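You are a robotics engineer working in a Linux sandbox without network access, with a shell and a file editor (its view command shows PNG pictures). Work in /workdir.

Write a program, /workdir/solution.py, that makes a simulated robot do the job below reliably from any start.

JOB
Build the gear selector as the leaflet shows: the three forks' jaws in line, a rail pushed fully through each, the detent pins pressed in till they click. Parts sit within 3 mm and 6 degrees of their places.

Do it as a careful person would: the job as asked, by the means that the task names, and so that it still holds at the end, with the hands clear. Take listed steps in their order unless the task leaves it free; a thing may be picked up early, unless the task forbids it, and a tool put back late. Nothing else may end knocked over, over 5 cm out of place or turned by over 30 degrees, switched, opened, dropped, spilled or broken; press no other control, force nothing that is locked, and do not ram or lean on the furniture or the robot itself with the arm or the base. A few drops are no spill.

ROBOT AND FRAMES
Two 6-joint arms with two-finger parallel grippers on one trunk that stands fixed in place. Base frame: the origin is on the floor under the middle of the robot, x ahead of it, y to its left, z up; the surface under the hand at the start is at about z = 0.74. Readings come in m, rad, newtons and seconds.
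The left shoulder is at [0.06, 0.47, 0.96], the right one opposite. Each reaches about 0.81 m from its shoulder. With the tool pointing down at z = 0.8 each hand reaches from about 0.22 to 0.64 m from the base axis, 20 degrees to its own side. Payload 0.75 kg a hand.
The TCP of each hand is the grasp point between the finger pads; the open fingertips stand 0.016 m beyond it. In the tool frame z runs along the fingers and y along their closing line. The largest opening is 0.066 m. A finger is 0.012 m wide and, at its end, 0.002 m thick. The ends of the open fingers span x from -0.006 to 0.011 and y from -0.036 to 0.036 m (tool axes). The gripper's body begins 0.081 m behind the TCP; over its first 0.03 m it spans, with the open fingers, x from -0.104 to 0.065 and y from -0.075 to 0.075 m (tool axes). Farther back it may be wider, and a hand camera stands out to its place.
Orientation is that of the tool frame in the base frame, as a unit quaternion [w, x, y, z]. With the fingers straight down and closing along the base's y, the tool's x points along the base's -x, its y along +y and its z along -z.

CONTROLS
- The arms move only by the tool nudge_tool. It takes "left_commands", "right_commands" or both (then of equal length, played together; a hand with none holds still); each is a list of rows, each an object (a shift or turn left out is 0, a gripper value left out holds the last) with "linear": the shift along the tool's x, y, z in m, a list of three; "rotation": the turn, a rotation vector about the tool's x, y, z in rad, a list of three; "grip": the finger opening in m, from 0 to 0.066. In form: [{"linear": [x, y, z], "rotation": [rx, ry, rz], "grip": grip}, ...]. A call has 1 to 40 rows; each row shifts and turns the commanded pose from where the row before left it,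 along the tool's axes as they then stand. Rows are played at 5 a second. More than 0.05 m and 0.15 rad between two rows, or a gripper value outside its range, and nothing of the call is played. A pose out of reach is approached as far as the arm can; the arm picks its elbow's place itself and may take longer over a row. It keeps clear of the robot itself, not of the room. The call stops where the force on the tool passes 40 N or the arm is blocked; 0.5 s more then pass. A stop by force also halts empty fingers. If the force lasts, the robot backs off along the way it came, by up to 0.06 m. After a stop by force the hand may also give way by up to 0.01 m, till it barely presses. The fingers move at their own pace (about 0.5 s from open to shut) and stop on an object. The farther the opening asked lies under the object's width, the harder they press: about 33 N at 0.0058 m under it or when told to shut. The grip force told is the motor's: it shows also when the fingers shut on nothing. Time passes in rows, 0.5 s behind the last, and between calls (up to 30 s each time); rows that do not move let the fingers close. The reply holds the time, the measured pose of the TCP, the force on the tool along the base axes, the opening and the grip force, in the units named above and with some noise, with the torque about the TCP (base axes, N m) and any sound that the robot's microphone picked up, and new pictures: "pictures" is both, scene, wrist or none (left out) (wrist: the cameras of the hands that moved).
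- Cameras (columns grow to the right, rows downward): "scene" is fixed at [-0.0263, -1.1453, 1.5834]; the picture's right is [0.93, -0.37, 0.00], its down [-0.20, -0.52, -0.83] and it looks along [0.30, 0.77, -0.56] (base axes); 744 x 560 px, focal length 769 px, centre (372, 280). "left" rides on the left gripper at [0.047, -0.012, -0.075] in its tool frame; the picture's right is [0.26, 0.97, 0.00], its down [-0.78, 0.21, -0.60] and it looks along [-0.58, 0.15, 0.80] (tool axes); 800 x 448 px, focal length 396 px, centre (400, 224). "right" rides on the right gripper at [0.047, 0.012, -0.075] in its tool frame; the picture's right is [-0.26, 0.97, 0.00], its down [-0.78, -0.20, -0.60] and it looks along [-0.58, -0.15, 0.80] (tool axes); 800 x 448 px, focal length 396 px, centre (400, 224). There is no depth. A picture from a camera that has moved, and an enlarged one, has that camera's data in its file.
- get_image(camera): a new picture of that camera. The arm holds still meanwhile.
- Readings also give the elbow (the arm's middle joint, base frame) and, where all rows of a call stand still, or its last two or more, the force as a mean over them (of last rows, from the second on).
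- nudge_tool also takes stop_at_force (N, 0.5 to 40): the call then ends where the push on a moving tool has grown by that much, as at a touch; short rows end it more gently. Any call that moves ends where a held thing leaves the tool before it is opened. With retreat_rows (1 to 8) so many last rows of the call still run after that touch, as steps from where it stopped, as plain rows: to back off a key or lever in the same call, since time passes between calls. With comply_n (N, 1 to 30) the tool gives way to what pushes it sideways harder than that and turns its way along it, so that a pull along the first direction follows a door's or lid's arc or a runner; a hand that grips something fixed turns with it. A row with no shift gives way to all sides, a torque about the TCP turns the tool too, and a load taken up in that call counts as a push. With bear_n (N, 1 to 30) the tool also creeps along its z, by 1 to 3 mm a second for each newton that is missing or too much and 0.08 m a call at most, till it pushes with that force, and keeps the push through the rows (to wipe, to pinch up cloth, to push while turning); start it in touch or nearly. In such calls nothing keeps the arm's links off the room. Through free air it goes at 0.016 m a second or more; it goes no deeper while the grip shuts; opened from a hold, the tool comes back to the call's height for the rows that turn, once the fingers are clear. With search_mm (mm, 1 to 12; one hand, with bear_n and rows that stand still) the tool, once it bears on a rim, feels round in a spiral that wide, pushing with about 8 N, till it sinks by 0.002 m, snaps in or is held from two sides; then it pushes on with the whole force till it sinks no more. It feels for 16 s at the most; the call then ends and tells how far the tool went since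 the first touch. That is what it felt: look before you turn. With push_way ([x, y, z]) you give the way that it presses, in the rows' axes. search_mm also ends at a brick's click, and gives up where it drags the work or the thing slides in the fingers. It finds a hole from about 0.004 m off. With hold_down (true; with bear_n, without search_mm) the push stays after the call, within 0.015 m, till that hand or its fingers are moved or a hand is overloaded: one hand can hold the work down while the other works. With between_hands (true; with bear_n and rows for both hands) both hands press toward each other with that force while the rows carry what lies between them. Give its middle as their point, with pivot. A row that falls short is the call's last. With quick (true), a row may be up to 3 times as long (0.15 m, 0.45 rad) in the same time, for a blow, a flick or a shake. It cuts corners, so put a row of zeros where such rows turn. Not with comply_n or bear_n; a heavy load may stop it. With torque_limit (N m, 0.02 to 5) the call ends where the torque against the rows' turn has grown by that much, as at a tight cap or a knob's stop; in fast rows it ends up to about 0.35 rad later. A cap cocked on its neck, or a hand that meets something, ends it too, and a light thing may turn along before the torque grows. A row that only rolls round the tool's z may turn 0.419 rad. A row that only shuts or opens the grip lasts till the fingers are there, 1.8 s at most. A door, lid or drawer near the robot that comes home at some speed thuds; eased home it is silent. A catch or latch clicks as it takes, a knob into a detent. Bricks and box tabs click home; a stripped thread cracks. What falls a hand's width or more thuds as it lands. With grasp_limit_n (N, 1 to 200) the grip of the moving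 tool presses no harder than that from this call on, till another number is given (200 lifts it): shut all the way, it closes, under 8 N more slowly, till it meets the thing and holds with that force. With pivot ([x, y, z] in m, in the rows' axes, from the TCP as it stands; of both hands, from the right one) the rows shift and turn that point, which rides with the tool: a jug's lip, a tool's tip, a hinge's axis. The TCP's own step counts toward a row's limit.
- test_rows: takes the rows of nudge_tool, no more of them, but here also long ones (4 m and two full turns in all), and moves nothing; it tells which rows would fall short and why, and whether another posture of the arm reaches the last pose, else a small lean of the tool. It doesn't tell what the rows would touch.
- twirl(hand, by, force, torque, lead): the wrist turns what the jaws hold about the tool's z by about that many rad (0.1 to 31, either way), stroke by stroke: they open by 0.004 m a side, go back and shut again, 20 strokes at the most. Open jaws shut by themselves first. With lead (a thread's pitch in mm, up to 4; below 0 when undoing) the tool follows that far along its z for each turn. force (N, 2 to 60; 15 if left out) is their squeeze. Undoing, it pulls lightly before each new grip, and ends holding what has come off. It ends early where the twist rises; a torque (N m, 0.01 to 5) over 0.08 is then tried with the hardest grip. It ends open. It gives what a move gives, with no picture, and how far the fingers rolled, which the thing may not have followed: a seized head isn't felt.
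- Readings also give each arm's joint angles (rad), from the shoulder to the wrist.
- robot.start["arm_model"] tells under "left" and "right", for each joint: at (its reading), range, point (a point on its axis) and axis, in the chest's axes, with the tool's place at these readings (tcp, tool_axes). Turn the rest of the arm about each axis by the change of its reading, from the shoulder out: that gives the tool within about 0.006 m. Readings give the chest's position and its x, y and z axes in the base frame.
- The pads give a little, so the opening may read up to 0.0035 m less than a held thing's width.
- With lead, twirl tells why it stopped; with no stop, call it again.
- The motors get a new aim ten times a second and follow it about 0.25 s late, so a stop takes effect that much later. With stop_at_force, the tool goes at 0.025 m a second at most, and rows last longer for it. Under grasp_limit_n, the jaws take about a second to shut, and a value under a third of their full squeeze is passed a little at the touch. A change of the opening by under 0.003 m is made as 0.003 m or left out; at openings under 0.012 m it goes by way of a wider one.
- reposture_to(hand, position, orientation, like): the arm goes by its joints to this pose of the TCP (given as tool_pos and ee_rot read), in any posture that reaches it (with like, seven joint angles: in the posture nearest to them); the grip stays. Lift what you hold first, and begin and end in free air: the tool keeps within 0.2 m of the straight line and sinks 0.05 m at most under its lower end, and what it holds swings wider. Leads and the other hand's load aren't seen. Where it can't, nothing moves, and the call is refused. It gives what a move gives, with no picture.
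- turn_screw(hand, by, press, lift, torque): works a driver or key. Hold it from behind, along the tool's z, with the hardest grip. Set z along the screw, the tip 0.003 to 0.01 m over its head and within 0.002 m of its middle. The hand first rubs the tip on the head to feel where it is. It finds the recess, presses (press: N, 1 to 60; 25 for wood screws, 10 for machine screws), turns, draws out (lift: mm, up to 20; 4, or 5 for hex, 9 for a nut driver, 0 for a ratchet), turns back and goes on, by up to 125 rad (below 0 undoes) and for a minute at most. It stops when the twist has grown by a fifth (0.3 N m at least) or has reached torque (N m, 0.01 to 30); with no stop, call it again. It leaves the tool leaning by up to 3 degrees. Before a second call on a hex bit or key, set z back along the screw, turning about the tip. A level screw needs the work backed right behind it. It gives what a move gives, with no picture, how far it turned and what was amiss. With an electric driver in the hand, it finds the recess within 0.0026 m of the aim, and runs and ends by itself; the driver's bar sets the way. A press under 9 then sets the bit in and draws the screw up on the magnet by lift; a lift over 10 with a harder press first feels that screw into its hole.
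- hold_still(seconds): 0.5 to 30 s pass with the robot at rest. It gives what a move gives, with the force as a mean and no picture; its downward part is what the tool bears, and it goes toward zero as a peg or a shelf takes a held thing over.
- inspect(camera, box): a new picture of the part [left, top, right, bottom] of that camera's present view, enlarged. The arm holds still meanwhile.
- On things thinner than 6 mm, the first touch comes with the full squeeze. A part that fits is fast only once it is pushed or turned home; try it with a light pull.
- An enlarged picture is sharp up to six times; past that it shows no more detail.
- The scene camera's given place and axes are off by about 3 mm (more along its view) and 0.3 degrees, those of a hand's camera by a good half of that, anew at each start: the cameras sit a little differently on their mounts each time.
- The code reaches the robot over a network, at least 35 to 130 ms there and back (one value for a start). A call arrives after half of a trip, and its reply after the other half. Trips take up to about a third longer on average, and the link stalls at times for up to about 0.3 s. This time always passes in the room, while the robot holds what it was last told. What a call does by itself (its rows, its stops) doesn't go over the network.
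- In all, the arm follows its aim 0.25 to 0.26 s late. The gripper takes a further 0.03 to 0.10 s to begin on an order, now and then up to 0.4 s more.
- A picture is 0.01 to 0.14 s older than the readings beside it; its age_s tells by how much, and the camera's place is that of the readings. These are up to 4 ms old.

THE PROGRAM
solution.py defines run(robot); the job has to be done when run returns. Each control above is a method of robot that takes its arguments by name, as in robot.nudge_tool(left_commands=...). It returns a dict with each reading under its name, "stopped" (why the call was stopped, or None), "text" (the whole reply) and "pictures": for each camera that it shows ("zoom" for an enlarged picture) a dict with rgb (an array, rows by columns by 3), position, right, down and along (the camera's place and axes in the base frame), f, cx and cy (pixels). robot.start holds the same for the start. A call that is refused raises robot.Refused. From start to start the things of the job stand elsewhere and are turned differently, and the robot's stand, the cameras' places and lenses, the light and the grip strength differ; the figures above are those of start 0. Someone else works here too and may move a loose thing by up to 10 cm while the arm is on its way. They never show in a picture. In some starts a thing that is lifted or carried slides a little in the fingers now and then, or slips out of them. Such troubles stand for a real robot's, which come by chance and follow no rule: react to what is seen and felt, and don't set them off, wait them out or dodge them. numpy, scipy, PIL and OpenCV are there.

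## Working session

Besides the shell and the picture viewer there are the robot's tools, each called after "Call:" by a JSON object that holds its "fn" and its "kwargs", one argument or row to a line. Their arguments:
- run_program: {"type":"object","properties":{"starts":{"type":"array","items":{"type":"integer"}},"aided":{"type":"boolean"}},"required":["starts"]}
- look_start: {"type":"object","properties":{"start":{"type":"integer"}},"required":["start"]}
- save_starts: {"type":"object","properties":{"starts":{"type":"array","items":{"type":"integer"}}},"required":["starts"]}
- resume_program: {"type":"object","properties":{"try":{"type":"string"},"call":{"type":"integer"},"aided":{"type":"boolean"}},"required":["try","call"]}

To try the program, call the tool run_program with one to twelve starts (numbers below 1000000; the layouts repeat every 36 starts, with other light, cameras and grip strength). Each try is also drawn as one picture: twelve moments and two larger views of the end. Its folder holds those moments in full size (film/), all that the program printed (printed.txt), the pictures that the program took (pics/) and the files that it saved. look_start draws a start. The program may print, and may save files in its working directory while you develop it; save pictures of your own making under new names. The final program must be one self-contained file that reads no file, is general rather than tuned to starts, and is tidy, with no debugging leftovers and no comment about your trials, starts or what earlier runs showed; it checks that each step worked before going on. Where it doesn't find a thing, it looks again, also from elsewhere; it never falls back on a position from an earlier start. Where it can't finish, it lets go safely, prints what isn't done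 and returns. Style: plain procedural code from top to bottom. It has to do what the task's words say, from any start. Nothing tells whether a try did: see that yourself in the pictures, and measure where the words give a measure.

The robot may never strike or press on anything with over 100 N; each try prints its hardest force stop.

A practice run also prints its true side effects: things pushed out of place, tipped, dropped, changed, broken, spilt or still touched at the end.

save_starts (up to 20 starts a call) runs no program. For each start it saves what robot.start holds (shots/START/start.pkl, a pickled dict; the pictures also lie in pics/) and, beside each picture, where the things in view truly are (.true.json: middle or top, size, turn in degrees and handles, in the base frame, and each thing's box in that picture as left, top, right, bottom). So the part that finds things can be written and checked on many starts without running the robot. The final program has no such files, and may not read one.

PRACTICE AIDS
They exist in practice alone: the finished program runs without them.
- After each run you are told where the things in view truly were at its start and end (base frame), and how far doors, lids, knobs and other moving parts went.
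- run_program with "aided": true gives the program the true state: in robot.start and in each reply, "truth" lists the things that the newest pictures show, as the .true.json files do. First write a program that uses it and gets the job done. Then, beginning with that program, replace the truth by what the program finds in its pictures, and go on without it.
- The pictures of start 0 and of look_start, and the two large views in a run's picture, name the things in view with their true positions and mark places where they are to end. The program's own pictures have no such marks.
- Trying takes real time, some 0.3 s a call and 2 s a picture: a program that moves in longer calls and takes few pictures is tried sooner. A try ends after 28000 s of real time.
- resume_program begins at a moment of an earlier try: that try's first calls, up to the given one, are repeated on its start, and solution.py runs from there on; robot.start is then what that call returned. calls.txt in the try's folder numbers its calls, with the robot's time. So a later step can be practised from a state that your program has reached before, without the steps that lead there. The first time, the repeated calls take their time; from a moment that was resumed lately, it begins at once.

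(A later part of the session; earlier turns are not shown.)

```bash
cd /workdir; cat src/50_paths.py src/60_find.py
```

```text
# ------------------------------------------------------------------------------------------------- paths

ROOM = np.concatenate([box(-500, 1500, -1500, 1500, 600, BENCH_HEIGHT), box(-500, 175, -700, 700, 600, 835),
                       box(900, 1100, -1500, 1500, 600, 2000)])
LEAFLET_GUESS = box(560, 900, -550, 550, BENCH_HEIGHT, BENCH_HEIGHT + 280)


def balls(boxes, margin):
    """Balls (x, y, z, radius) that fill boxes and reach a margin beyond them."""
    out = []
    for b in boxes:
        least = b[4].min()
        ranges = [np.linspace(least - half, half - least, int(np.ceil(half / least - 0.2))) for half in b[4]]
        out += [np.r_[b[3] + np.array(spot) @ b[:3], 1.15 * least + margin] for spot in product(*ranges)]
    return np.array(out)


HAND_BALLS = balls(HAND_BOXES, 5)
FOREARM_BALLS = balls(LINK_BOXES[2], 12)


def finger_balls(opening):
    """Points on the fingers' skin, each with the margin that it is to keep."""
    out = []
    for z in (16, 12, 8, 3, -3, -10, -18, -27, -36, -46, -58, -70):
        x0, x1, inner, outer = finger_section(z)
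        out += [(x, side * (opening / 2 + y), z, 1.0 + (16 - z) / 25)
                for x in np.linspace(x0, x1, 3 if z > -15 else 5) for y in (inner, outer) for side in (-1, 1)]
    return np.array(out)


def obstacles(hand, *ignored):
    """The boxes that a hand has to keep out of, the bench aside."""
    other = arm_boxes(OTHER[hand])
    other[:, 4] += 20
    own_base = carry_boxes(S.base @ pose(SHOULDER[hand]), LINK_BOXES[0])
    parts = [carry_boxes(part.T, MODELS[part.kind].boxes) for part in S.parts
             if not any(part is p for p in ignored + (S.arm[hand].held,))]
    return np.concatenate([FIXTURES.boxes, carry_boxes(S.base, ROOM[1:]), leaflet_boxes(), other, own_base] + parts)


def room_for(frames, spheres, boxes, most=30.0):
    """How far balls given in each of these frames keep from the boxes; counted up to the most only."""
    points = carry(frames, spheres[:, :3])
    reach = spheres[:, 3].max() + most
    low, high = points.min(1) - reach, points.max(1) + reach
    extent = (abs(boxes[:, :3]) * boxes[:, 4, :, None]).sum(1)
    near = ((boxes[:, 3] + extent > low[:, None]) & (boxes[:, 3] - extent < high[:, None])).all(2)
    return np.array([min(most, (box_distance(p, boxes[n]) - spheres[:, 3]).min()) if n.any() else most
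                     for p, n in zip(points, near)])


def clearance(hand, Q, opening, boxes, load=None):
    """The least spare room of the arm, and of the balls of its load, over some postures; below 0 is unsafe."""
    Q = np.atleast_2d(Q)
    if not in_range(hand, Q).all():
        return -100.0
    _, upper, fore, _, tool = (S.base @ T for T in links(hand, Q))
    front = HAND_BALLS[HAND_BALLS[:, 2] > -130]
    checks = [(tool, HAND_BALLS, boxes), (tool, finger_balls(opening), boxes), (fore, FOREARM_BALLS, boxes)]
    if load is not None:
        checks += [(tool, load, boxes), (inv(upper) @ tool, load, LINK_BOXES[1]), (inv(fore) @ tool, load, LINK_BOXES[2])]
    least = 30.0
    for frames, spheres, others in checks:
        least = min(least, room_for(frames, spheres, others).min())
        if least < 0:
            return least
    for link, own in ((upper, LINK_BOXES[1]), (fore, LINK_BOXES[2])):
        if room_for(inv(link) @ tool, front, own).min() < 0:
            return -1.0
    return least


def load_balls(kind, grasp):
    """The balls, in the tool frame, of a part that the tool holds at this pose in the part's frame."""
    return balls(carry_boxes(inv(grasp), MODELS[kind].boxes), 0)


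def lowest(hand, Q, load):
    """The height over the bench of the lowest point of the hand and its load."""
    spheres = np.concatenate([HAND_BALLS, [(3, 0, 16, 7)]] + ([] if load is None else [load]))
    return (carry(tool_pose(hand, np.atleast_2d(Q)), spheres[:, :3])[..., 2] - spheres[:, 3]).min(1)


def headroom():
    """How high the hands keep on their way: over any fork while one isn't known."""
    return 135.0 if missing("cranked fork", "straight fork") else 55.0


def find_route(hand, goal, opening):
    """Postures from the present one to the goal between which straight joint moves are free."""
    start, held = posture(hand), S.arm[hand].held
    boxes, load = obstacles(hand), None if held is None else load_balls(held.kind, held.grasp)
    ends = [(tool_pose(hand, q)[:3, 3], clearance(hand, q, opening, boxes, load), lowest(hand, q, load)) for q in (start, goal)]
    nodes, random = [start, goal], np.random.default_rng(0)
    for q, rise in product((start, goal, (start + goal) / 2), (50, 110, 190)):
        nodes += [posture_for(hand, shift(z=rise) @ tool_pose(hand, q)), posture_for(hand, tool_pose(hand, q) @ shift(z=-rise)),
                  q - np.array([0, rise / 450, 0, 0, 0, 0])]
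    nodes.append(READY * (JOINT_SIGN[hand][0], 1, 1, 1, 1, 1))
    verdicts = {}

    def free(i, j):
        if (i, j) not in verdicts:
            Q = joint_steps(hand, [nodes[i], nodes[j]], 14.0)
            places = tool_pose(hand, Q)[:, :3, 3]
            wanted, height = np.full(len(Q), 18.0), np.full(len(Q), headroom())
            for place, room, low in ends:
                wanted = np.minimum(wanted, room - 2 + 0.2 * np.maximum(norm(places - place, axis=1) - 10, 0))
                height = np.minimum(height, low - 3 + 0.3 * norm(places - place, axis=1))
            order = np.argsort(abs(np.arange(len(Q)) - len(Q) / 2))
            verdicts[i, j] = ((lowest(hand, Q, load) >= height).all()
                              and all(clearance(hand, Q[k], opening, boxes, load) >= wanted[k] for k in order))
        return verdicts[i, j]

    for _ in range(4):
        nodes = nodes[:2] + [q for q in nodes[2:] if clearance(hand, q, opening, boxes, load) > 12]
        verdicts.clear()
        queue, reached = [(0.0, 0.0, [0])], set()
        while queue:
            _, cost, route = heapq.heappop(queue)
            if route[-1] in reached or (len(route) > 1 and not free(route[-2], route[-1])):
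                continue
            if route[-1] == 1:
                return [nodes[k] for k in route]
            reached.add(route[-1])
            for k in set(range(len(nodes))) - reached:
                further = cost + joint_distance(nodes[route[-1]], nodes[k]) + 0.1
                heapq.heappush(queue, (further + joint_distance(nodes[k], goal), further, route + [k]))
        nodes += [start + random.random() * (goal - start) + random.normal((0, -0.3, 0, 0, 0, 0), 0.35) for _ in range(20)]
    raise Trouble(f"no free way for the {hand} arm")


READY = np.array([0.2, -0.4, 1.9, 0, 1.3, 0])


def joint_distance(a, b):
    return norm((a - b) * (1.5, 1.5, 1.2, 0.6, 0.6, 0.4), axis=-1)


def travel(hand, goal, grip=None):
    """Goes to a true posture through free air."""
    arm = S.arm[hand]
    if not arm.synced:
        reposture(hand, arm.reading)
    route = find_route(hand, goal, max(arm.opening, grip or 0))
    reply = follow(hand, joint_steps(hand, route), grip)
    if reply["stopped"]:
        raise Trouble(f"the {hand} arm was stopped on its way: {reply['stopped']}")
    if abs(posture(hand) - goal).max() > 0.06:
        reposture(hand, goal - S.errors[JOINT_ERRORS[hand]])
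    return reply


def park(hand):
    goal = S.arm[hand].parked + S.errors[JOINT_ERRORS[hand]]
    if joint_distance(posture(hand), goal) > 0.3:
        travel(hand, goal)


def find_viewpoint(hand, points, distance, wish, shun, keep_off):
    """A posture in which the hand's camera sees the points, from near the wished side and across the shunned line."""
    slants, bearings = np.array([(0, 0)] + list(product(np.arange(18, 73, 18) * DEG, np.arange(16) * 22.5 * DEG))).T
    rays = pose(points.mean(0)) @ turn(2, bearings) @ turn(1, np.pi + slants) @ shift(z=-distance)
    screens = np.concatenate([arm_boxes(OTHER[hand]), all_screens()])
    unseen = np.array([hidden(points + 8 * unit(eye - points), eye, screens).mean() for eye in rays[:, :3, 3]])
    costs = 8 * unseen + 3 * norm(rays[:, :3, 2] + unit(wish), axis=1) * norm(wish) + 4 * (rays[:, :3, 2] @ shun) ** 2
    cameras = rays[unseen < 0.8, None] @ turn(2, np.arange(18) * 20 * DEG) @ turn(0, -12 * DEG)
    Q = posture_for(hand, cameras @ inv(S.mount[hand]))
    costs = costs[unseen < 0.8, None] + joint_distance(Q, READY * (0, 1, 1, 1, 1, 1) + Q * (1, 0, 0, 0, 0, 0))
    costs, Q = (costs + 0.3 * joint_distance(Q, posture(hand)))[in_range(hand, Q)], Q[in_range(hand, Q)]
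    boxes = np.concatenate([obstacles(hand), *keep_off])
    for k in np.argsort(costs):
        if lowest(hand, Q[k], None) > headroom() and clearance(hand, Q[k], FULLY_OPEN, boxes) > 20:
            return Q[k]
    return None


def look_at(hand, points, distance, wish=NOTHING, shun=NOTHING, keep_off=()):
    """The empty hand's view of some points, in a list that is empty if it can get none."""
    for farther in (1, 1.3):
        goal = find_viewpoint(hand, np.atleast_2d(points).astype(float), farther * distance, np.asarray(wish, float), shun, keep_off)
        if goal is not None:
            travel(hand, goal, FULLY_OPEN)
            return [picture_from(hand)]
    return []


# ------------------------------------------------------------------------------------- finding the parts

WANTED = {"cranked fork": 2, "straight fork": 1, "rail": 3, "pin": 3}
BENCH_AREA = np.array([(205, -660), (790, 660)])
GOOD_FIT = 0.35
THINNING = {"cranked fork": 3, "straight fork": 3, "rail": 3, "pin": 1}
APART = {"cranked fork": 15 * DEG, "straight fork": 15 * DEG, "rail": 3 * DEG, "pin": 40 * DEG}


def on_bench(points):
    flat = carry(inv(S.base), points)[..., :2]
    return ((flat > BENCH_AREA[0]) & (flat < BENCH_AREA[1])).all(-1)


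def rays_down_to(view, pixels, height):
    """Where the rays through pixels come down to a height; far away for those that never do."""
    rays = pixel_rays(view, pixels)
    return view.T[:3, 3] + rays * ((height - view.T[2, 3]) / np.minimum(rays[..., 2], -0.05))[..., None]


def colour_maps(view):
    """Which pixels show the bench and what is on it, and which of those are yellow or black."""
    if view.maps is None:
        grid = np.stack(np.meshgrid(*(np.arange(3, size, 6) for size in view.size)), -1)
        ground = rays_down_to(view, grid, 0).reshape(-1, 3)

        def covered(boxes):
            cells = hidden(ground + Z, view.T[:3, 3], boxes).reshape(grid.shape[:2]).astype(np.uint8)
            return cv2.resize(cv2.dilate(cells, np.ones((3, 3))), tuple(view.size), interpolation=cv2.INTER_NEAREST) > 0

        free, plate = ~covered(view.arms), covered(FIXTURES.boxes[:1])
        rgb = cv2.GaussianBlur(view.rgb, (0, 0), 1.0) / S.white.get(view.camera, np.ones(3)) + 3
        red, green, blue = rgb.transpose(2, 0, 1)
        bench = free & (green > 1.1 * red) & (green > 0.95 * blue)
        level = np.median(rgb[bench].mean(1)) if bench.any() else 100
        yellow = (np.minimum(red, green) - blue > 0.16 * (red + blue)) & (red > 0.97 * green) & (red > 0.45 * level)
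        black = (rgb.mean(2) < 0.75 * level) & (green < 1.14 * red + 2) & ~yellow
        black = cv2.morphologyEx(black.astype(np.uint8), cv2.MORPH_CLOSE, np.ones((4, 4))) > 0
        view.maps = Record(free=free, yellow=yellow & free, black=black & free, plate=plate)
    return view.maps


def balance_white(views):
    """Takes each camera's colour cast from the grey metal of the housing."""
    spots = np.array([(x, y, z) for x in range(-50, 51, 5) for y, z in ((-95, 54.8), (88, 60.1), (-80, FLOOR), (0, FLOOR), (45, FLOOR))])
    colours = {}
    for view in views:
        pixels, depths = project(view, spots)
        seen = in_picture(view, pixels, depths) & ~hidden(spots, view.T[:3, 3], view.arms)
        colours.setdefault(view.camera, []).extend(view.rgb[tuple(pixels[seen, ::-1].astype(int).T)] + 1.0)
    S.white = {camera: 3 * np.median(found / np.sum(found, 1, keepdims=True), 0) for camera, found in colours.items() if len(found) > 20}


def find_spots(views, colour, size):
    """Places in space at which the views agree on a patch of this colour and about this size, best first."""
    lines, screens = [], all_screens()
    for view in views:
        maps = colour_maps(view)
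        mask = getattr(maps, colour) & ~(maps.plate & (colour == "black"))
        _, _, stats, middles = cv2.connectedComponentsWithStats(cv2.morphologyEx(mask.astype(np.uint8), cv2.MORPH_OPEN, np.ones((2, 2))))
        for area, middle in zip(stats[1:, 4], middles[1:] + 0.5):
            line = rays_down_to(view, middle, np.arange(3.0, 130.0, 2.0))
            share = area / (size * view.f / project(view, line)[1]) ** 2
            line = line[on_bench(line) & (share > 0.15) & (share < 3.5)]
            line = line[~hidden(line, view.T[:3, 3], screens)]
            if len(line):
                lines.append(line)
    if not lines:
        return []
    points = np.concatenate(lines)
    votes = -0.004 * abs(points[:, 2] - 9)
    for view in views:
        maps = colour_maps(view)
        pixels, depths = project(view, points)
        seen = in_picture(view, pixels, depths)
        seen[seen] = ~hidden(points[seen], view.T[:3, 3], screens)
        at = tuple(pixels[seen, ::-1].astype(int).T)
        inside = cv2.distanceTransform(getattr(maps, colour).astype(np.uint8), cv2.DIST_L2, 3)[at] * depths[seen] / view.f
        votes[seen] += maps.free[at] * np.where(inside > 0, 0.5 + np.minimum(1.2 * inside / size, 0.5), -0.7)
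    ends = np.cumsum([len(line) for line in lines])
    best = [end - len(line) + votes[end - len(line):end].argmax() for line, end in zip(lines, ends)]
    spots = []
    for k in sorted(best, key=lambda k: -votes[k]):
        if (votes[k] > 0.5 and all(norm(points[k] - spot) > 10 for spot in spots) and box_distance(points[k], screens) > 2.5
                and box_distance(points[k], leaflet_boxes()) > 15):
            spots.append(points[k])
    return spots


def leaflet_boxes():
    return carry_boxes(S.base, LEAFLET_GUESS) if S.leaflet is None else carry_boxes(S.leaflet, LEAFLET.boxes)


def all_screens(but=None):
    leaflet = [] if S.leaflet is None else [leaflet_boxes()]
    return np.concatenate([FIXTURES.screens, part_screens(but)] + leaflet)


def guesses_for_forks(first, second):
    for kind, crank in (("cranked fork", 38), ("straight fork", 0)):
        for a, b in ((first, second), (second, first))[:1 + bool(crank)]:
            upright = along_z((a + b) / 2, b - a, np.cross(b - a, Z)) @ turn(1, -90 * DEG)
            for roll in np.arange(0, 360, 10) * DEG:
                yield kind, upright @ turn(0, roll) @ shift(-crank, 0, -101)


def guesses_for_pin(spot):
    ways = [(np.cos(a), np.sin(a), rise) for a in np.arange(0, 360, 15) * DEG for rise in (0, -0.3)] + [Z, -Z]
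    return [("pin", along_z(spot, way, np.cross(Z, way) + 1e-6 * Y) @ shift(z=-10)) for way in ways]


def guesses_for_rail(spot):
    for a, height in product(np.arange(0, 360, 1.5) * DEG, (6, 20)):
        way = np.array([np.cos(a), np.sin(a), (height - spot[2]) / 210])
        yield "rail", along_z(spot, way, np.cross(Z, way)) @ shift(z=-KNOB_LENGTH / 2)


def gap_under(kind, T, but=None):
    """How far a part at T is from touching anything; below 0 if it would be inside something."""
    others = [carry_boxes(part.T, MODELS[part.kind].screens) for part in S.parts if part is not but]
    return box_distance(carry(T, MODELS[kind].edges[::3, 0]), np.concatenate([FIXTURES.boxes, carry_boxes(S.base, ROOM[:1])] + others)).min()


def fit_part(kind, T, views, belief, but=None, reaches=(4, 2.5, 1.5, 1.0, 0.8)):
    if MODELS[kind].round:
        belief = belief + np.diag([0, 0, 0, 0, 0, 1e8])
    return fit(MODELS[kind], T, views, belief, all_screens(but), reaches)


NUDGES = np.array(list(product(np.arange(-4, 5, 2), np.arange(-4, 5, 2), (-2.5, 0, 2.5))))


def rough_fit(kind, T, views):
    """How well a guess agrees with the views after the best small shift, and the guess so shifted."""
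    sparse = Record(edges=MODELS[kind].edges[::THINNING[kind]])
    score, total = 0, 20 / THINNING[kind]
    for view in views:
        shown = shown_edges(sparse, T, view)
        moved = project(view, T[:3, 3] + NUDGES)[0] - project(view, T[:3, 3])[0]
        score = score + agreement(view, shown.pixels + moved[:, None], shown.normals) @ shown.weight
        total += shown.weight.sum()
    return score.max() / total, kind, pose(NUDGES[score.argmax()]) @ T


def best_guess(guesses, spot, views):
    """Fits the few guesses that agree best with the sharpest views of a spot, and gives the best fit."""
    def sharpness(view):
        pixel, depth = project(view, spot)
        seen = in_picture(view, pixel, depth) and not hidden(spot[None], view.T[:3, 3], np.concatenate([view.arms, screens]))[0]
        return view.f / depth if seen else 0

    screens = all_screens()
    sharp = [view for view in sorted(views, key=sharpness, reverse=True)[:6] if sharpness(view) > 0]
    scored = [rough_fit(kind, T, sharp[:4]) for kind, T in guesses if sharp and carry(T, MODELS[kind].edges[::20, 0])[:, 2].min() > -9]
    fits, tried = [], []
    for score, kind, T in sorted(scored, key=lambda entry: -entry[0]):
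        if len(tried) == 5 or score < 0.1 or any(kind == other and norm(to_twist(inv(U) @ T)[3:]) < APART[kind] for other, U in tried):
            continue
        tried.append((kind, T))
        result = fit_part(kind, T, sharp, believe(3, 3, 3, 8, 8, 8), reaches=(3.5, 2.5, 1.5, 1.0, 0.8))
        LOGGER(kind, spot, score, result, gap_under(kind, result.T))
        if result.count > 25 and abs(gap_under(kind, result.T)) < 3.5:
            fits.append(Record(kind=kind, T=result.T, quality=result.quality, done=False))
    return max(fits, key=lambda part: part.quality, default=None)


def middle_of(part):
    return carry(part.T, MODELS[part.kind].middle)


LOGGER = lambda *a: None


def missing(*kinds):
    return sum(WANTED[kind] - sum(part.kind == kind for part in S.parts) for kind in kinds or WANTED)


def detect_parts(views):
    """Adds the parts that the views show and that aren't known yet."""
    def unexplained(spot):
        return all(box_distance(spot, carry_boxes(part.T, MODELS[part.kind].boxes)) > 4 for part in S.parts)

    def take(candidates):
        for part, spot in sorted((c for c in candidates if c[0] is not None), key=lambda c: -c[0].quality):
            if part.quality > GOOD_FIT and missing(part.kind) and unexplained(spot) and unexplained(middle_of(part)):
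                S.parts.append(part)

    if missing("cranked fork", "straight fork", "pin"):
        yellow = [spot for spot in find_spots(views, "yellow", 16) if unexplained(spot)][:16]
        if missing("cranked fork", "straight fork"):
            take([(best_guess(guesses_for_forks(a, b), (a + b) / 2, views), a) for k, a in enumerate(yellow)
                  for b in yellow[:k] if abs(norm(a - b) - 67) < 6])
        if missing("pin"):
            take([(best_guess(guesses_for_pin(spot), spot, views), spot) for spot in yellow if unexplained(spot) and spot[2] < 80])
    if missing("rail"):
        black = [spot for spot in find_spots(views, "black", 21) if unexplained(spot) and spot[2] < 80][:10]
        take([(best_guess(guesses_for_rail(spot), spot, views), spot) for spot in black])


def find_leaflet(views):
    """The pose of the standing leaflet, or None."""
    shifts = np.array([(x, y, 0) for x in np.arange(480, 790, 4.0) for y in np.arange(-450, 451, 4.0)]) @ S.base[:3, :3].T
    best = (0, None)
    for yaw in np.arange(-24, 25, 2) * DEG:
        T, score = S.base @ shift(z=BENCH_HEIGHT) @ turn(2, yaw), 0
        for view, edge in product(views[:1], LEAFLET.edges[::6]):
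            points = carry(T, edge[0]) + shifts
            pixels = project(view, points)[0]
            normals = unit(project(view, points + T[:3, :3] @ edge[1])[0] - pixels)[:, ::-1] * (1, -1)
            score = score + agreement(view, pixels, normals)
        if score.max() > best[0]:
            best = (score.max(), pose(shifts[score.argmax()]) @ T)
    result = fit(LEAFLET, best[1], views, believe(20, 20, 0.3, 0.05, 0.05, 5), FIXTURES.screens, (10, 7, 5, 3))
    return result.T if result.quality > GOOD_FIT else None


def times_seen(points, views):
    """In how many views each point shows sharply enough for a part to be found there."""
    counts = np.zeros(len(points))
    for view in views:
        pixels, depths = project(view, points)
        counts += (in_picture(view, pixels, depths) & (view.f / np.maximum(depths, 1) > 0.75)
                   & ~hidden(points, view.T[:3, 3], np.concatenate([view.arms, all_screens()])))
    return counts


def scene_tiles():
    """Enlarged scene pictures that together show the bench."""
    view = picture_from("scene")
    corners = project(view, carry(S.base, np.array([(x, y, BENCH_HEIGHT + z) for x in (230, 720) for y in (-500, 500) for z in (0, 110)])))[0]
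    low, high = np.maximum(corners.min(0), 0), np.minimum(corners.max(0), view.size)
    return [zoom_from("scene", [*(low + (high - low) * start), *(low + (high - low) * (np.array(start) + 0.55))])
            for start in product((0, 0.45), repeat=2)]


def look_where_unseen(views, tried):
    """A hand's view of the stretch of bench that the views have shown least, if any is left."""
    points = carry(S.base, np.array([(x, y, BENCH_HEIGHT + 10) for x in range(240, 721, 30) for y in range(-540, 541, 30)], float))
    if S.leaflet is not None:
        points = points[box_distance(points, carry_boxes(S.leaflet, LEAFLET.boxes)) > 10]
    lack = np.maximum(3 - times_seen(points, views), 0) ** 2
    while True:
        worth = np.exp(-(norm(points[:, None] - points, axis=2) / 110) ** 2) @ lack
        for target in tried:
            worth *= 1 - np.exp(-(norm(points - target, axis=1) / 70) ** 2)
        if worth.max() < 3:
            return []
        target = points[worth.argmax()]
        tried.append(target)
        hand = nearer_hand(target)
        park(OTHER[hand])
        found = look_at(hand, target, 340, Z + 0.4 * np.array([np.cos(2.4 * len(tried)), np.sin(2.4 * len(tried)), 0]))
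        if found:
            return found


def nearer_hand(point):
    return min(HANDS, key=lambda hand: norm(carry(S.base, SHOULDER[hand]) - point))
```

```bash
cd /workdir; cat src/70_plan.py src/80_steps.py src/90_run.py
```

```text
# ---------------------------------------------------------------------------------------------- planning
# A grasp is the tool's pose in a part's frame. A station is a pose at which a part is taken or let go,
# with the way along which it arrives there and the length of that straight run.

HOVER, LIFT = 60.0, 40.0


def make_grasps(kind):
    """The ways to hold a part. Short is how far before its home a part so held has to be let go."""
    grasps = []

    def add(contact, approach, closing, pad, width, cost, short=0.0):
        for side in (1, -1):
            T = along_z(contact, approach, side * closing) @ shift(-3, 0, -pad)
            hand = np.concatenate([HAND_BOXES, finger_boxes(width + 3.5)])
            if box_distance(carry(inv(T), MODELS[kind].edges[:, 0]), hand).min() > 0:
                grasps.append(Record(T=T, width=width, cost=cost, short=short))

    def add_round(z, tilt, depth, width, cost, short):
        across, along = np.cos(tilt * DEG), np.sin(tilt * DEG)
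        pad = 16 - (4 if abs(tilt) > 50 else max(3.0, (depth - 6.5 * abs(along)) / across))
        add(z * Z, (across, 0, along), Y, pad, width, cost, short)

    if kind == "pin":
        for tilt in (-60, -45, -30, -15, 0, 15, 25, 35, 45, 60, 75, 90):
            add_round(HEAD_LENGTH / 2, tilt, 7.2, 18, 0, 5.0)
    elif kind == "rail":
        for tilt in (-30, -15, 0, 15, 30, 45):
            add_round(10, tilt, 7.0, 18, 3.0, 0.0)
            for z, cost in ((48, 0.8), (70, 0), (95, 0.8), (125, 2.0), (160, 3.0)):
                add_round(z, tilt, 5.5, 12, cost, z - 3.0)
    else:
        stem = shift(0.5, 0, 32) @ turn(1, 30 * DEG) if kind == "cranked fork" else shift(z=32)
        for tilt in np.arange(-120, 121, 15) * DEG:
            add(carry(stem, 19 * Z), (-np.sin(tilt), 0, -np.cos(tilt)), Y, 7, 10, 0)
        for tilt, x in product(np.arange(-45, 46, 15) * DEG, (4.5,) if kind == "cranked fork" else (33.5,)):
            add((x, 0, 102), (0, np.sin(tilt), -np.cos(tilt)), X, 7, 10.6, 0.5)
            add((x, 0, 102), (np.sin(tilt), 0, -np.cos(tilt)), Y, 7, 12, 0.5 + x / 15)
        for tilt, side in product(np.arange(45, 136, 15) * DEG, (1, -1)):
            approach = np.array([0, side * np.sin(tilt), -np.cos(tilt)])
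            add(carry(stem, 13 * Z), stem[:3, :3] @ approach, stem[:3, 0], 10, 22, 1.5)
            add(19 * Z, approach, X, 10, 32, 1.5)
    return grasps


GRASPS = {kind: make_grasps(kind) for kind in MODELS}


def like_poses(kind, T):
    """The poses in which a part looks the same as at T."""
    if MODELS[kind].round:
        return along_z(T[:3, 3], T[:3, 2], np.cross(Z, T[:3, 2]) + 1e-6 * Y) @ turn(2, np.arange(24) * 15 * DEG)
    return T @ turn(2, np.array([0, np.pi] if kind == "straight fork" else [0]))


def resting(kind, T):
    return Record(kind=kind, T=T, way=-Z, run=LIFT, home=False)


def strain(hand, paths):
    """A cost for each path of tool poses; it grows near the joints' limits and is infinite beyond them."""
    readings = posture_for(hand, paths) - S.errors[JOINT_ERRORS[hand]]
    spare = np.minimum(readings - JOINT_LOW, JOINT_HIGH - readings).min(-2)
    possible = (spare.min(-1) > 0.04) & (abs(np.diff(readings, axis=-2)).max((-1, -2)) < 0.6) & (paths[..., 0, 2, 2] < -0.12)
    return np.where(possible, 8 * (np.maximum(0.45 - spare, 0) ** 2).sum(-1) + 1 + paths[..., 0, 2, 2], np.inf)


def crowding(hand, path, opening, boxes, load=None):
    """A cost for the tightness of a path of tool poses; infinite if it would touch something."""
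    Q = posture_for(hand, path)
    if clearance(hand, Q[:1], opening, boxes) < 0 or clearance(hand, Q, opening, carry_boxes(S.base, ROOM[:1])) < -1:
        return np.inf
    room = clearance(hand, Q, opening, boxes, load)
    return np.inf if room < 0 else 6 * np.exp(-room / 2.5)


def backing(tools, distance=HOVER):
    """For each tool pose, the path straight back from it."""
    return tools[..., None, :, :] @ np.array([shift(z=-d) for d in distance * np.array([0, 0.15, 0.35, 0.65, 1])])


def best_hold(hand, grasp, station, part, spares):
    """The best way for a hand with this grasp to serve a station, or None. Spares are openings beyond the width."""
    short = grasp.short if station.home else 0
    if station.home and short > 100:
        return None
    poses = pose(-short * station.way) @ like_poses(station.kind, station.T)
    tools = poses @ grasp.T
    steps = np.linspace(0, station.run - short, 4 + int(station.run / 40))
    loaded, empty = np.array([pose(-s * station.way) for s in steps]) @ tools[:, None], backing(tools)
    costs = (strain(hand, loaded) + strain(hand, empty)) / 2
    best = None
    for k in np.argsort(costs):
        if costs[k] >= (np.inf if best is None else best.cost - 0.3):
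            break
        boxes, load = obstacles(hand, part), load_balls(station.kind, grasp.T)
        around = np.concatenate([boxes, carry_boxes(poses[k], MODELS[station.kind].boxes)])
        cost = costs[k] + crowding(hand, loaded[k], grasp.width, boxes)
        if cost < np.inf and load_is_free(loaded[k], load, boxes, part):
            tightness, spare = min((crowding(hand, empty[k], grasp.width + spare, around), spare) for spare in spares)
            if cost + tightness < (np.inf if best is None else best.cost):
                best = Record(hand=hand, grasp=grasp, T=poses[k], opening=grasp.width + spare, cost=cost + tightness)
    return best


def load_is_free(path, load, boxes, part):
    """Whether a load ends this path in the open, and meets no loose part after its first stretch."""
    loose = [carry_boxes(p.T, MODELS[p.kind].boxes) for p in S.parts if p is not part and not p.done]
    return room_for(path[-1:], load, boxes).min() > 2 and (not loose or room_for(path[1:], load, np.concatenate(loose)).min() > -2)


TAKING, LEAVING = (18, 9), (10, 6)


def holds_at(station, part, spares, only=None):
    """For each hand and grasp that can serve a station, its best hold."""
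    keys = only if only is not None else product(HANDS, range(len(GRASPS[station.kind])))
    found = {(hand, k): best_hold(hand, GRASPS[station.kind][k], station, part, spares) for hand, k in keys}
    return {key: hold for key, hold in found.items() if hold is not None}


def join(takes, leaves, station, part):
    """The cheapest move of a part to a station that uses one grasp from start to end, or None."""
    moves = [Record(part=part, take=takes[key], leave=leaves[key], station=station,
                    cost=takes[key].cost + leaves[key].cost + takes[key].grasp.cost) for key in takes if key in leaves]
    return min(moves, key=lambda move: move.cost, default=None)


def bench_stations(part, count):
    """Free places on the bench for a part, the roomiest first."""
    kind = part.kind
    if MODELS[kind].round:
        attitudes = [along_z(9 * Z, (1, 0, -0.0145 * (kind == "rail")), Y)]
    else:
        attitudes = [np.eye(4)]
        if part.T[2, 2] < 0.9 and S.arm["left"].held is S.arm["right"].held is None:
            attitudes.append(shift(z=-carry(part.T, MODELS[kind].edges[:, 0])[:, 2].min()) @ part.T)
    boxes = np.concatenate([obstacles("left", part), obstacles("right", part)])
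    scored, random = [], np.random.default_rng(len(S.fixes))
    for _ in range(3000):
        T = attitudes[random.integers(len(attitudes))]
        spot = carry(S.base, np.array([random.uniform(270, 600), random.uniform(-430, 430), BENCH_HEIGHT])) * (1, 1, 0)
        T = pose(spot) @ turn(2, random.uniform(0, 2 * np.pi)) @ pose(-carry(T, MODELS[kind].middle) * (1, 1, 0)) @ T
        room = box_distance(carry(T, MODELS[kind].boxes[:, 3]), boxes).min()
        room = min(room, box_distance(carry(T, MODELS[kind].edges[::40, 0]), boxes).min())
        if room > 22 and on_bench(carry(T, MODELS[kind].edges[::40, 0]) - 35 * S.base[:3, 0]).all():
            scored.append((norm(spot) / 12 - min(room, 55), T))
    return [resting(kind, T) for _, T in sorted(scored, key=lambda entry: entry[0])[:count]]


def plan_relay(part, takes, leaves, wanted=3):
    """A move to a place on the bench from which the part can be taken with one of the grasps that suit its home."""
    def handiest(holds):
        return [key for hand in HANDS for key in sorted((key for key in holds if key[0] == hand),
                                                        key=lambda key: holds[key].cost + holds[key].grasp.cost)[:6]]

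    moves = []
    for station in bench_stations(part, 250):
        first = join(takes, holds_at(station, part, LEAVING[:1], handiest(takes)), station, part)
        second = first and join(holds_at(station, part, TAKING[:1], handiest(leaves)), leaves, station, part)
        if second:
            first.cost += second.cost
            moves.append(first)
        if len(moves) >= wanted:
            break
    return min(moves, key=lambda move: move.cost, default=None)


def plan_move(place):
    """The next move that brings a loose part towards a place: straight there, or by way of the bench."""
    parts = [part for part in S.parts if part.kind == place.kind and not part.done]
    takes = [holds_at(resting(part.kind, part.T), part, TAKING) for part in parts]
    leaves = holds_at(place, None, LEAVING)
    moves = [join(holds, leaves, place, part) for part, holds in zip(parts, takes)]
    if not any(moves) and leaves:
        moves = [plan_relay(part, holds, leaves) for part, holds in zip(parts, takes) if holds]
    if not any(moves):
        raise Trouble(f"no way to bring a {place.kind} to its place {[len(t) for t in takes]} {len(leaves)}")
    return min(filter(None, moves), key=lambda move: move.cost)


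def make_places():
    """The parts' homes in the leaflet's order."""
    forks = [Record(kind=kind, T=shift(lane, row, FLOOR) @ turn(2, yaw), way=-Z, run=32.0) for kind, lane, row, yaw
             in zip(("cranked fork", "straight fork", "cranked fork"), LANES, POCKET_ROWS, (0, 0, np.pi))]
    rails = [Record(kind="rail", T=along_z((lane, WALL_FACE - KNOB_LENGTH, BORE_HEIGHT), Y, -X), way=Y, run=225.0) for lane in LANES[::-1]]
    pins = [Record(kind="pin", T=along_z((lane, PIN_ROW, BRIDGE_TOP + HEAD_LENGTH), -Z, Y), way=-Z, run=38.0) for lane in LANES[::-1]]
    for place in forks + rails + pins:
        place.home, place.part = True, None
    return forks + rails + pins


# ------------------------------------------------------------------------------------------------- steps

KEY_POINT = {"cranked fork": NOTHING, "straight fork": NOTHING, "rail": RAIL_LENGTH * Z, "pin": PIN_LENGTH * Z}
LOG = lambda *a: None


def spread_over(part):
    edges = MODELS[part.kind].edges
    return carry(part.T, edges[np.linspace(0, len(edges) - 1, 14).astype(int), 0])


def offset(A, B):
    """How far apart two poses are, in mm and in degrees."""
    twist = to_twist(inv(A) @ B)
    return norm(twist[:3]), norm(twist[3:]) / DEG


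def forget(part):
    S.parts = [p for p in S.parts if p is not part]
    S.last_seen = middle_of(part)


def confirm(part, views):
    """Fits a known part anew in fresh views; forgets it if the newest of them doesn't show it there."""
    starts = [part.T] + [part.T @ shift(z=20) @ turn(1, np.pi)] * (part.kind == "pin")
    result = max((fit_part(part.kind, T, views, believe(3, 3, 3, 4, 4, 4), part) for T in starts), key=lambda r: r.quality)
    newest = fit_part(part.kind, result.T, views[-1:], believe(0.5, 0.5, 0.5, 0.5, 0.5, 0.5), part, (1.0, 0.8))
    LOG("confirm", part.kind, "q %.2f n %d newest %.2f n %d" % (result.quality, result.count, newest.quality, newest.count), to_twist(inv(part.T) @ result.T) * (1, 1, 1, 57, 57, 57))
    if result.quality < LEAST_FIT or (newest.count > 12 and newest.quality < LEAST_FIT):
        forget(part)
        raise Trouble(f"the {part.kind} isn't where it was")
    part.T = result.T


LEAST_FIT = 0.25


def approach(part, hold):
    """Looks at a part from near by, then brings the open fingers round it."""
    hand, grasp = hold.hand, hold.grasp.T
    park(OTHER[hand])
    part.T = hold.T
    views = look_at(hand, spread_over(part), 170 + np.ptp(spread_over(part), axis=0).max() / 2, shun=(hold.T @ grasp)[:3, 2])
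    if views:
        confirm(part, views)
    for _ in range(2):
        distance, angle = offset(hold.T @ grasp, part.T @ grasp)
        if distance > 4 or angle > 8:
            raise Trouble(f"the {part.kind} lies otherwise than planned")
        if len(views) < 2:
            travel(hand, posture_for(hand, part.T @ grasp @ shift(z=-HOVER)), hold.opening)
            views += [picture_from(hand)] * (2 - len(views))
            confirm(part, views)
    end = part.T @ grasp
    go_straight(hand, end @ shift(z=-36))
    if creep(hand, end, end[:3, 2], 4.0, 8, 4.0) > 2.5:
        raise Trouble(f"something is in the way to the {part.kind}")


def grip(part, hold):
    width = set_grip(hold.hand, 0)
    LOG("grip", part.kind, width, hold.grasp.width, to_twist(inv(part.T @ hold.grasp.T) @ tool_pose(hold.hand)) * (1, 1, 1, 57, 57, 57))
    if not -4.5 < width - hold.grasp.width < 1.5:
        raise Trouble(f"the fingers didn't close well on the {part.kind}")
    part.grasp, part.width = hold.grasp.T, width
    S.arm[hold.hand].held = part


def check_hold(hand):
    part = S.arm[hand].held
    if S.arm[hand].opening < 2:
        raise Trouble(f"the {part.kind} has slipped out of the fingers")


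def measure_held(hand, keep_off):
    """Finds how the held part sits in the fingers, with as many views as that takes."""
    part = S.arm[hand].held
    kind, expected = part.kind, part.T
    into_tool = adjoint(inv(part.grasp))
    belief = into_tool.T @ believe(4, 0.8, 4, 1.5, 8, 1.5) @ into_tool
    key = np.c_[np.eye(3), np.cross(KEY_POINT[kind], np.eye(3))]
    views = [picture_from(hand), scene_closeup(middle_of(part), 70 + norm(MODELS[kind].middle) / 2)]
    result = fit_part(kind, expected, views, belief, part)
    for looks in range(4):
        doubts, ways = np.linalg.eigh(key @ inv(belief + result.information) @ key.T)
        LOG("held", kind, "q %.2f n %d doubt %.2f" % (result.quality, result.count, np.sqrt(doubts[-1])), to_twist(inv(tool_pose(hand)) @ result.T @ part.grasp) * (1, 1, 1, 57, 57, 57))
        if looks == 3 or (looks and result.quality > GOOD_FIT and doubts[-1] < 0.3 ** 2):
            break
        views += look_at(OTHER[hand], spread_over(part), 170 + np.ptp(spread_over(part), axis=0).max() / 2,
                         shun=expected[:3, :3] @ ways[:, -1], keep_off=keep_off)
        result = fit_part(kind, expected, views, belief, part)
        if result.quality < GOOD_FIT:
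            slid = [tool_pose(hand) @ shift(3 + x, 0, 9 + z) @ turn(1, a * DEG) @ shift(-3, 0, -9) @ inv(part.grasp)
                    for x, z, a in product((-8, 0, 8), (-8, 0, 8), range(-40, 41, 4))]
            best = sorted((rough_fit(kind, T, views[1:]) for T in slid), key=lambda entry: -entry[0])[:4]
            result = max([result] + [fit_part(kind, T, views, belief, part) for _, _, T in best], key=lambda r: r.quality)
    if result.quality < LEAST_FIT:
        raise Trouble(f"can't see how the {kind} sits in the fingers")
    part.T, part.grasp = result.T, inv(result.T) @ tool_pose(hand)


def let_go(hand, opening):
    relax(hand)
    set_grip(hand, opening)
    S.arm[hand].held = None
    go_straight(hand, tool_pose(hand) @ shift(z=-HOVER))


def look_over(part, hand):
    """Finds where a part that was just let go has come to rest."""
    views = [scene_closeup(middle_of(part), 70 + norm(MODELS[part.kind].middle) / 2), picture_from(hand)]
    views += look_at(OTHER[hand], spread_over(part), 170 + np.ptp(spread_over(part), axis=0).max() / 2, shun=views[1].T[:3, 2])
    confirm(part, views)


ENTRY = {"cranked fork": 8.0, "straight fork": 8.0, "rail": RAIL_LENGTH - KNOB_LENGTH, "pin": PIN_LENGTH - HEAD_LENGTH}


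def set_down(move):
    """Carries the held part to its station, feeds it in and lets it go."""
    part, hold, station = move.part, move.leave, move.station
    hand, way = hold.hand, station.way
    short = hold.grasp.short if station.home else 0
    outside = pose((short - station.run) * way) @ hold.T
    travel(hand, posture_for(hand, outside @ part.grasp))
    check_hold(hand)
    keep_off = [arm_boxes(hand, q) for q in posture_for(hand, backing(hold.T @ part.grasp))[::2]]
    measure_held(hand, keep_off)
    end = hold.T @ part.grasp
    go_straight(hand, outside @ part.grasp)
    entry = ENTRY[part.kind] - short if station.home else 0
    creep(hand, pose(-(entry + 4) * way) @ end, way, 3.0, 0, 5.0)
    left = creep(hand, end, way, 6.0 if part.kind == "rail" else 2.0, entry + 3, 12.0 if part.kind == "rail" else 5.0, 0 if short else 3)
    LOG("left", left)
    if left > 3:
        raise Trouble(f"the {part.kind} doesn't go in")
    let_go(hand, hold.opening)
    look_over(part, hand)
    LOG("rests", to_twist(inv(hold.T) @ part.T) * (1, 1, 1, 57, 57, 57))


def make_move(move):
    part, hand = move.part, move.take.hand
    approach(part, move.take)
    grip(part, move.take)
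    go_straight(hand, shift(z=LIFT) @ tool_pose(hand), 4.0)
    check_hold(hand)
    set_down(move)


def push_rail(part, place):
    """Takes a rail that is partly in by its knob and pushes it on till the knob meets the wall."""
    knob = [(hand, k) for hand in HANDS for k, grasp in enumerate(GRASPS["rail"]) if grasp.short == 0]
    hold = min(holds_at(place, part, LEAVING, knob).values(), key=lambda hold: hold.cost)
    hand, end = hold.hand, hold.T @ hold.grasp.T
    part.T = along_z(part.T[:3, 3], part.T[:3, 2], hold.T[:3, 1])
    approach(part, Record(hand=hand, grasp=hold.grasp, T=part.T, opening=hold.grasp.width + TAKING[0]))
    grip(part, hold)
    out = (end[:3, 3] - tool_pose(hand)[:3, 3]) @ Y
    go_straight(hand, shift(y=-out) @ end, 2.0)
    left = creep(hand, end, Y, 5.0, np.inf, 16.0, 3)
    LOG("left", left)
    let_go(hand, hold.opening)
    part.T = hold.T
    look_over(part, hand)
    LOG("rests", to_twist(inv(hold.T) @ part.T) * (1, 1, 1, 57, 57, 57))


def press_pin(part, place):
    """Presses a pin that stands in its hole with the shut fingertips till it clicks."""
    leans = [(0, 0)] + list(product((10 * DEG, 20 * DEG), np.arange(8) * 45 * DEG))
    tools = np.array([pose(place.T[:3, 3]) @ turn(2, bearing) @ turn(1, np.pi + lean) @ turn(2, roll) @ shift(-3, 0, -16)
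                      for (lean, bearing), roll in product(leans, np.arange(12) * 30 * DEG)])
    paths = np.array([shift(z=rise) for rise in (0, 10, 25, 45)]) @ tools[:, None]
    options = sorted((cost + 20 * (1 + path[0, 2, 2]), hand, k) for hand in HANDS
                     for k, (cost, path) in enumerate(zip(strain(hand, paths), paths)) if cost < np.inf)
    for hand in HANDS:
        park(hand)
    _, hand, k = min((cost + crowding(hand, paths[k], 0, obstacles(hand, part)), hand, k) for cost, hand, k in options[:30])
    travel(hand, posture_for(hand, paths[k, -1]), 0)
    picture_from(hand)
    left = creep(hand, tools[k], -Z, 3.0, 10, 6.0, 2)
    LOG("touch", left)
    reply = note(S.robot.nudge_tool(**{hand + "_commands": [{}] * 15}, bear_n=28, push_way=list(-tools[k, 2, :3])))
    LOG(reply["text"], (tool_pose(hand) - tools[k])[:3, 3])
    S.arm[hand].synced = False
    note(S.robot.nudge_tool(**{hand + "_commands": [{"linear": list(0.012 * tools[k, 2, :3])}] * 6}))
    part.T = place.T
    look_over(part, hand)
    LOG("rests", to_twist(inv(place.T) @ part.T) * (1, 1, 1, 57, 57, 57))


# --------------------------------------------------------------------------------------------------- job

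def begin(robot):
    S.__dict__.clear()
    S.robot, S.base, S.errors, S.parts, S.leaflet, S.mount, S.white = robot, None, np.zeros(36), [], None, {}, {}
    S.arm = {hand: Record(learned=np.zeros((2, 6)), held=None) for hand in HANDS}
    note(robot.start)
    for hand in HANDS:
        S.mount[hand] = inv(links(hand, S.arm[hand].reading)[-1]) @ told_pose(robot.start["pictures"][hand])


def choose_parking(hand):
    """The folded posture that hides least of the bench from the scene camera."""
    eye = 1000 * np.array(S.robot.start["pictures"]["scene"]["position"])
    spots = np.array([(x, y, BENCH_HEIGHT) for x in range(260, 700, 50) for y in range(-400, 401, 50)], float)
    outward = np.sign(SHOULDER[hand][1])

    def hides(q):
        frames = links(hand, q)
        boxes = [carry_boxes(T, b) for T, b in zip(frames[1:3] + frames[4:], LINK_BOXES[1:] + (HAND_BOXES,))]
        return hidden(spots, eye, np.concatenate(boxes)).mean() + 0.02 * abs(q[0] - outward * 0.5)

    return min((np.array([outward * waist, -1.0, 2.35, 0, 1.2, 0]) for waist in (-1.2, -0.8, 0.1, 0.5, 0.9, 1.3)), key=hides)


def get_bearings():
    """Folds the arms away, finds the housing, and calibrates both arms on it."""
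    for hand in HANDS:
        S.arm[hand].parked = choose_parking(hand)
        reposture(hand, S.arm[hand].parked)
    S.scene = find_housing(S.robot.get_image(camera="scene")["pictures"]["scene"])
    S.leaflet = find_leaflet([S.scene])
    views = [S.scene]
    for hand in HANDS:
        side = np.array([1, np.sign(SHOULDER[hand][1]), 1])
        for target, wish, distance in (((0, 30, 30), (-0.5, 0.5, 1), 400), ((0, 0, 30), (-0.9, 0.1, 1), 330), ((0, 40, 30), (0.1, 1, 1), 300),
                                       ((30, 200, 0), (-0.3, 0.1, 1), 330), ((0, 0, 30), (-0.1, 0, 1), 280), ((0, 0, 30), (-0.8, 0.9, 1), 280)):
            views += look_at(hand, side * target, distance, 2 * unit(side * wish))
        park(hand)
    S.fixes = []
    for view in views:
        view.T = predict_camera(view)[0]
        localise(view, keep=True)
    calibrate()
    balance_white(views)
    return views


def survey(views):
    """Looks over the bench, more and more closely, till all the parts are known."""
    views, tried = views + scene_tiles(), []
    detect_parts(views)
    while missing() and len(tried) < 16:
        more = look_where_unseen(views, tried) + look_where_unseen(views, tried)
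        if not more:
            break
        views += more
        detect_parts(views)
    for hand in HANDS:
        park(hand)
```

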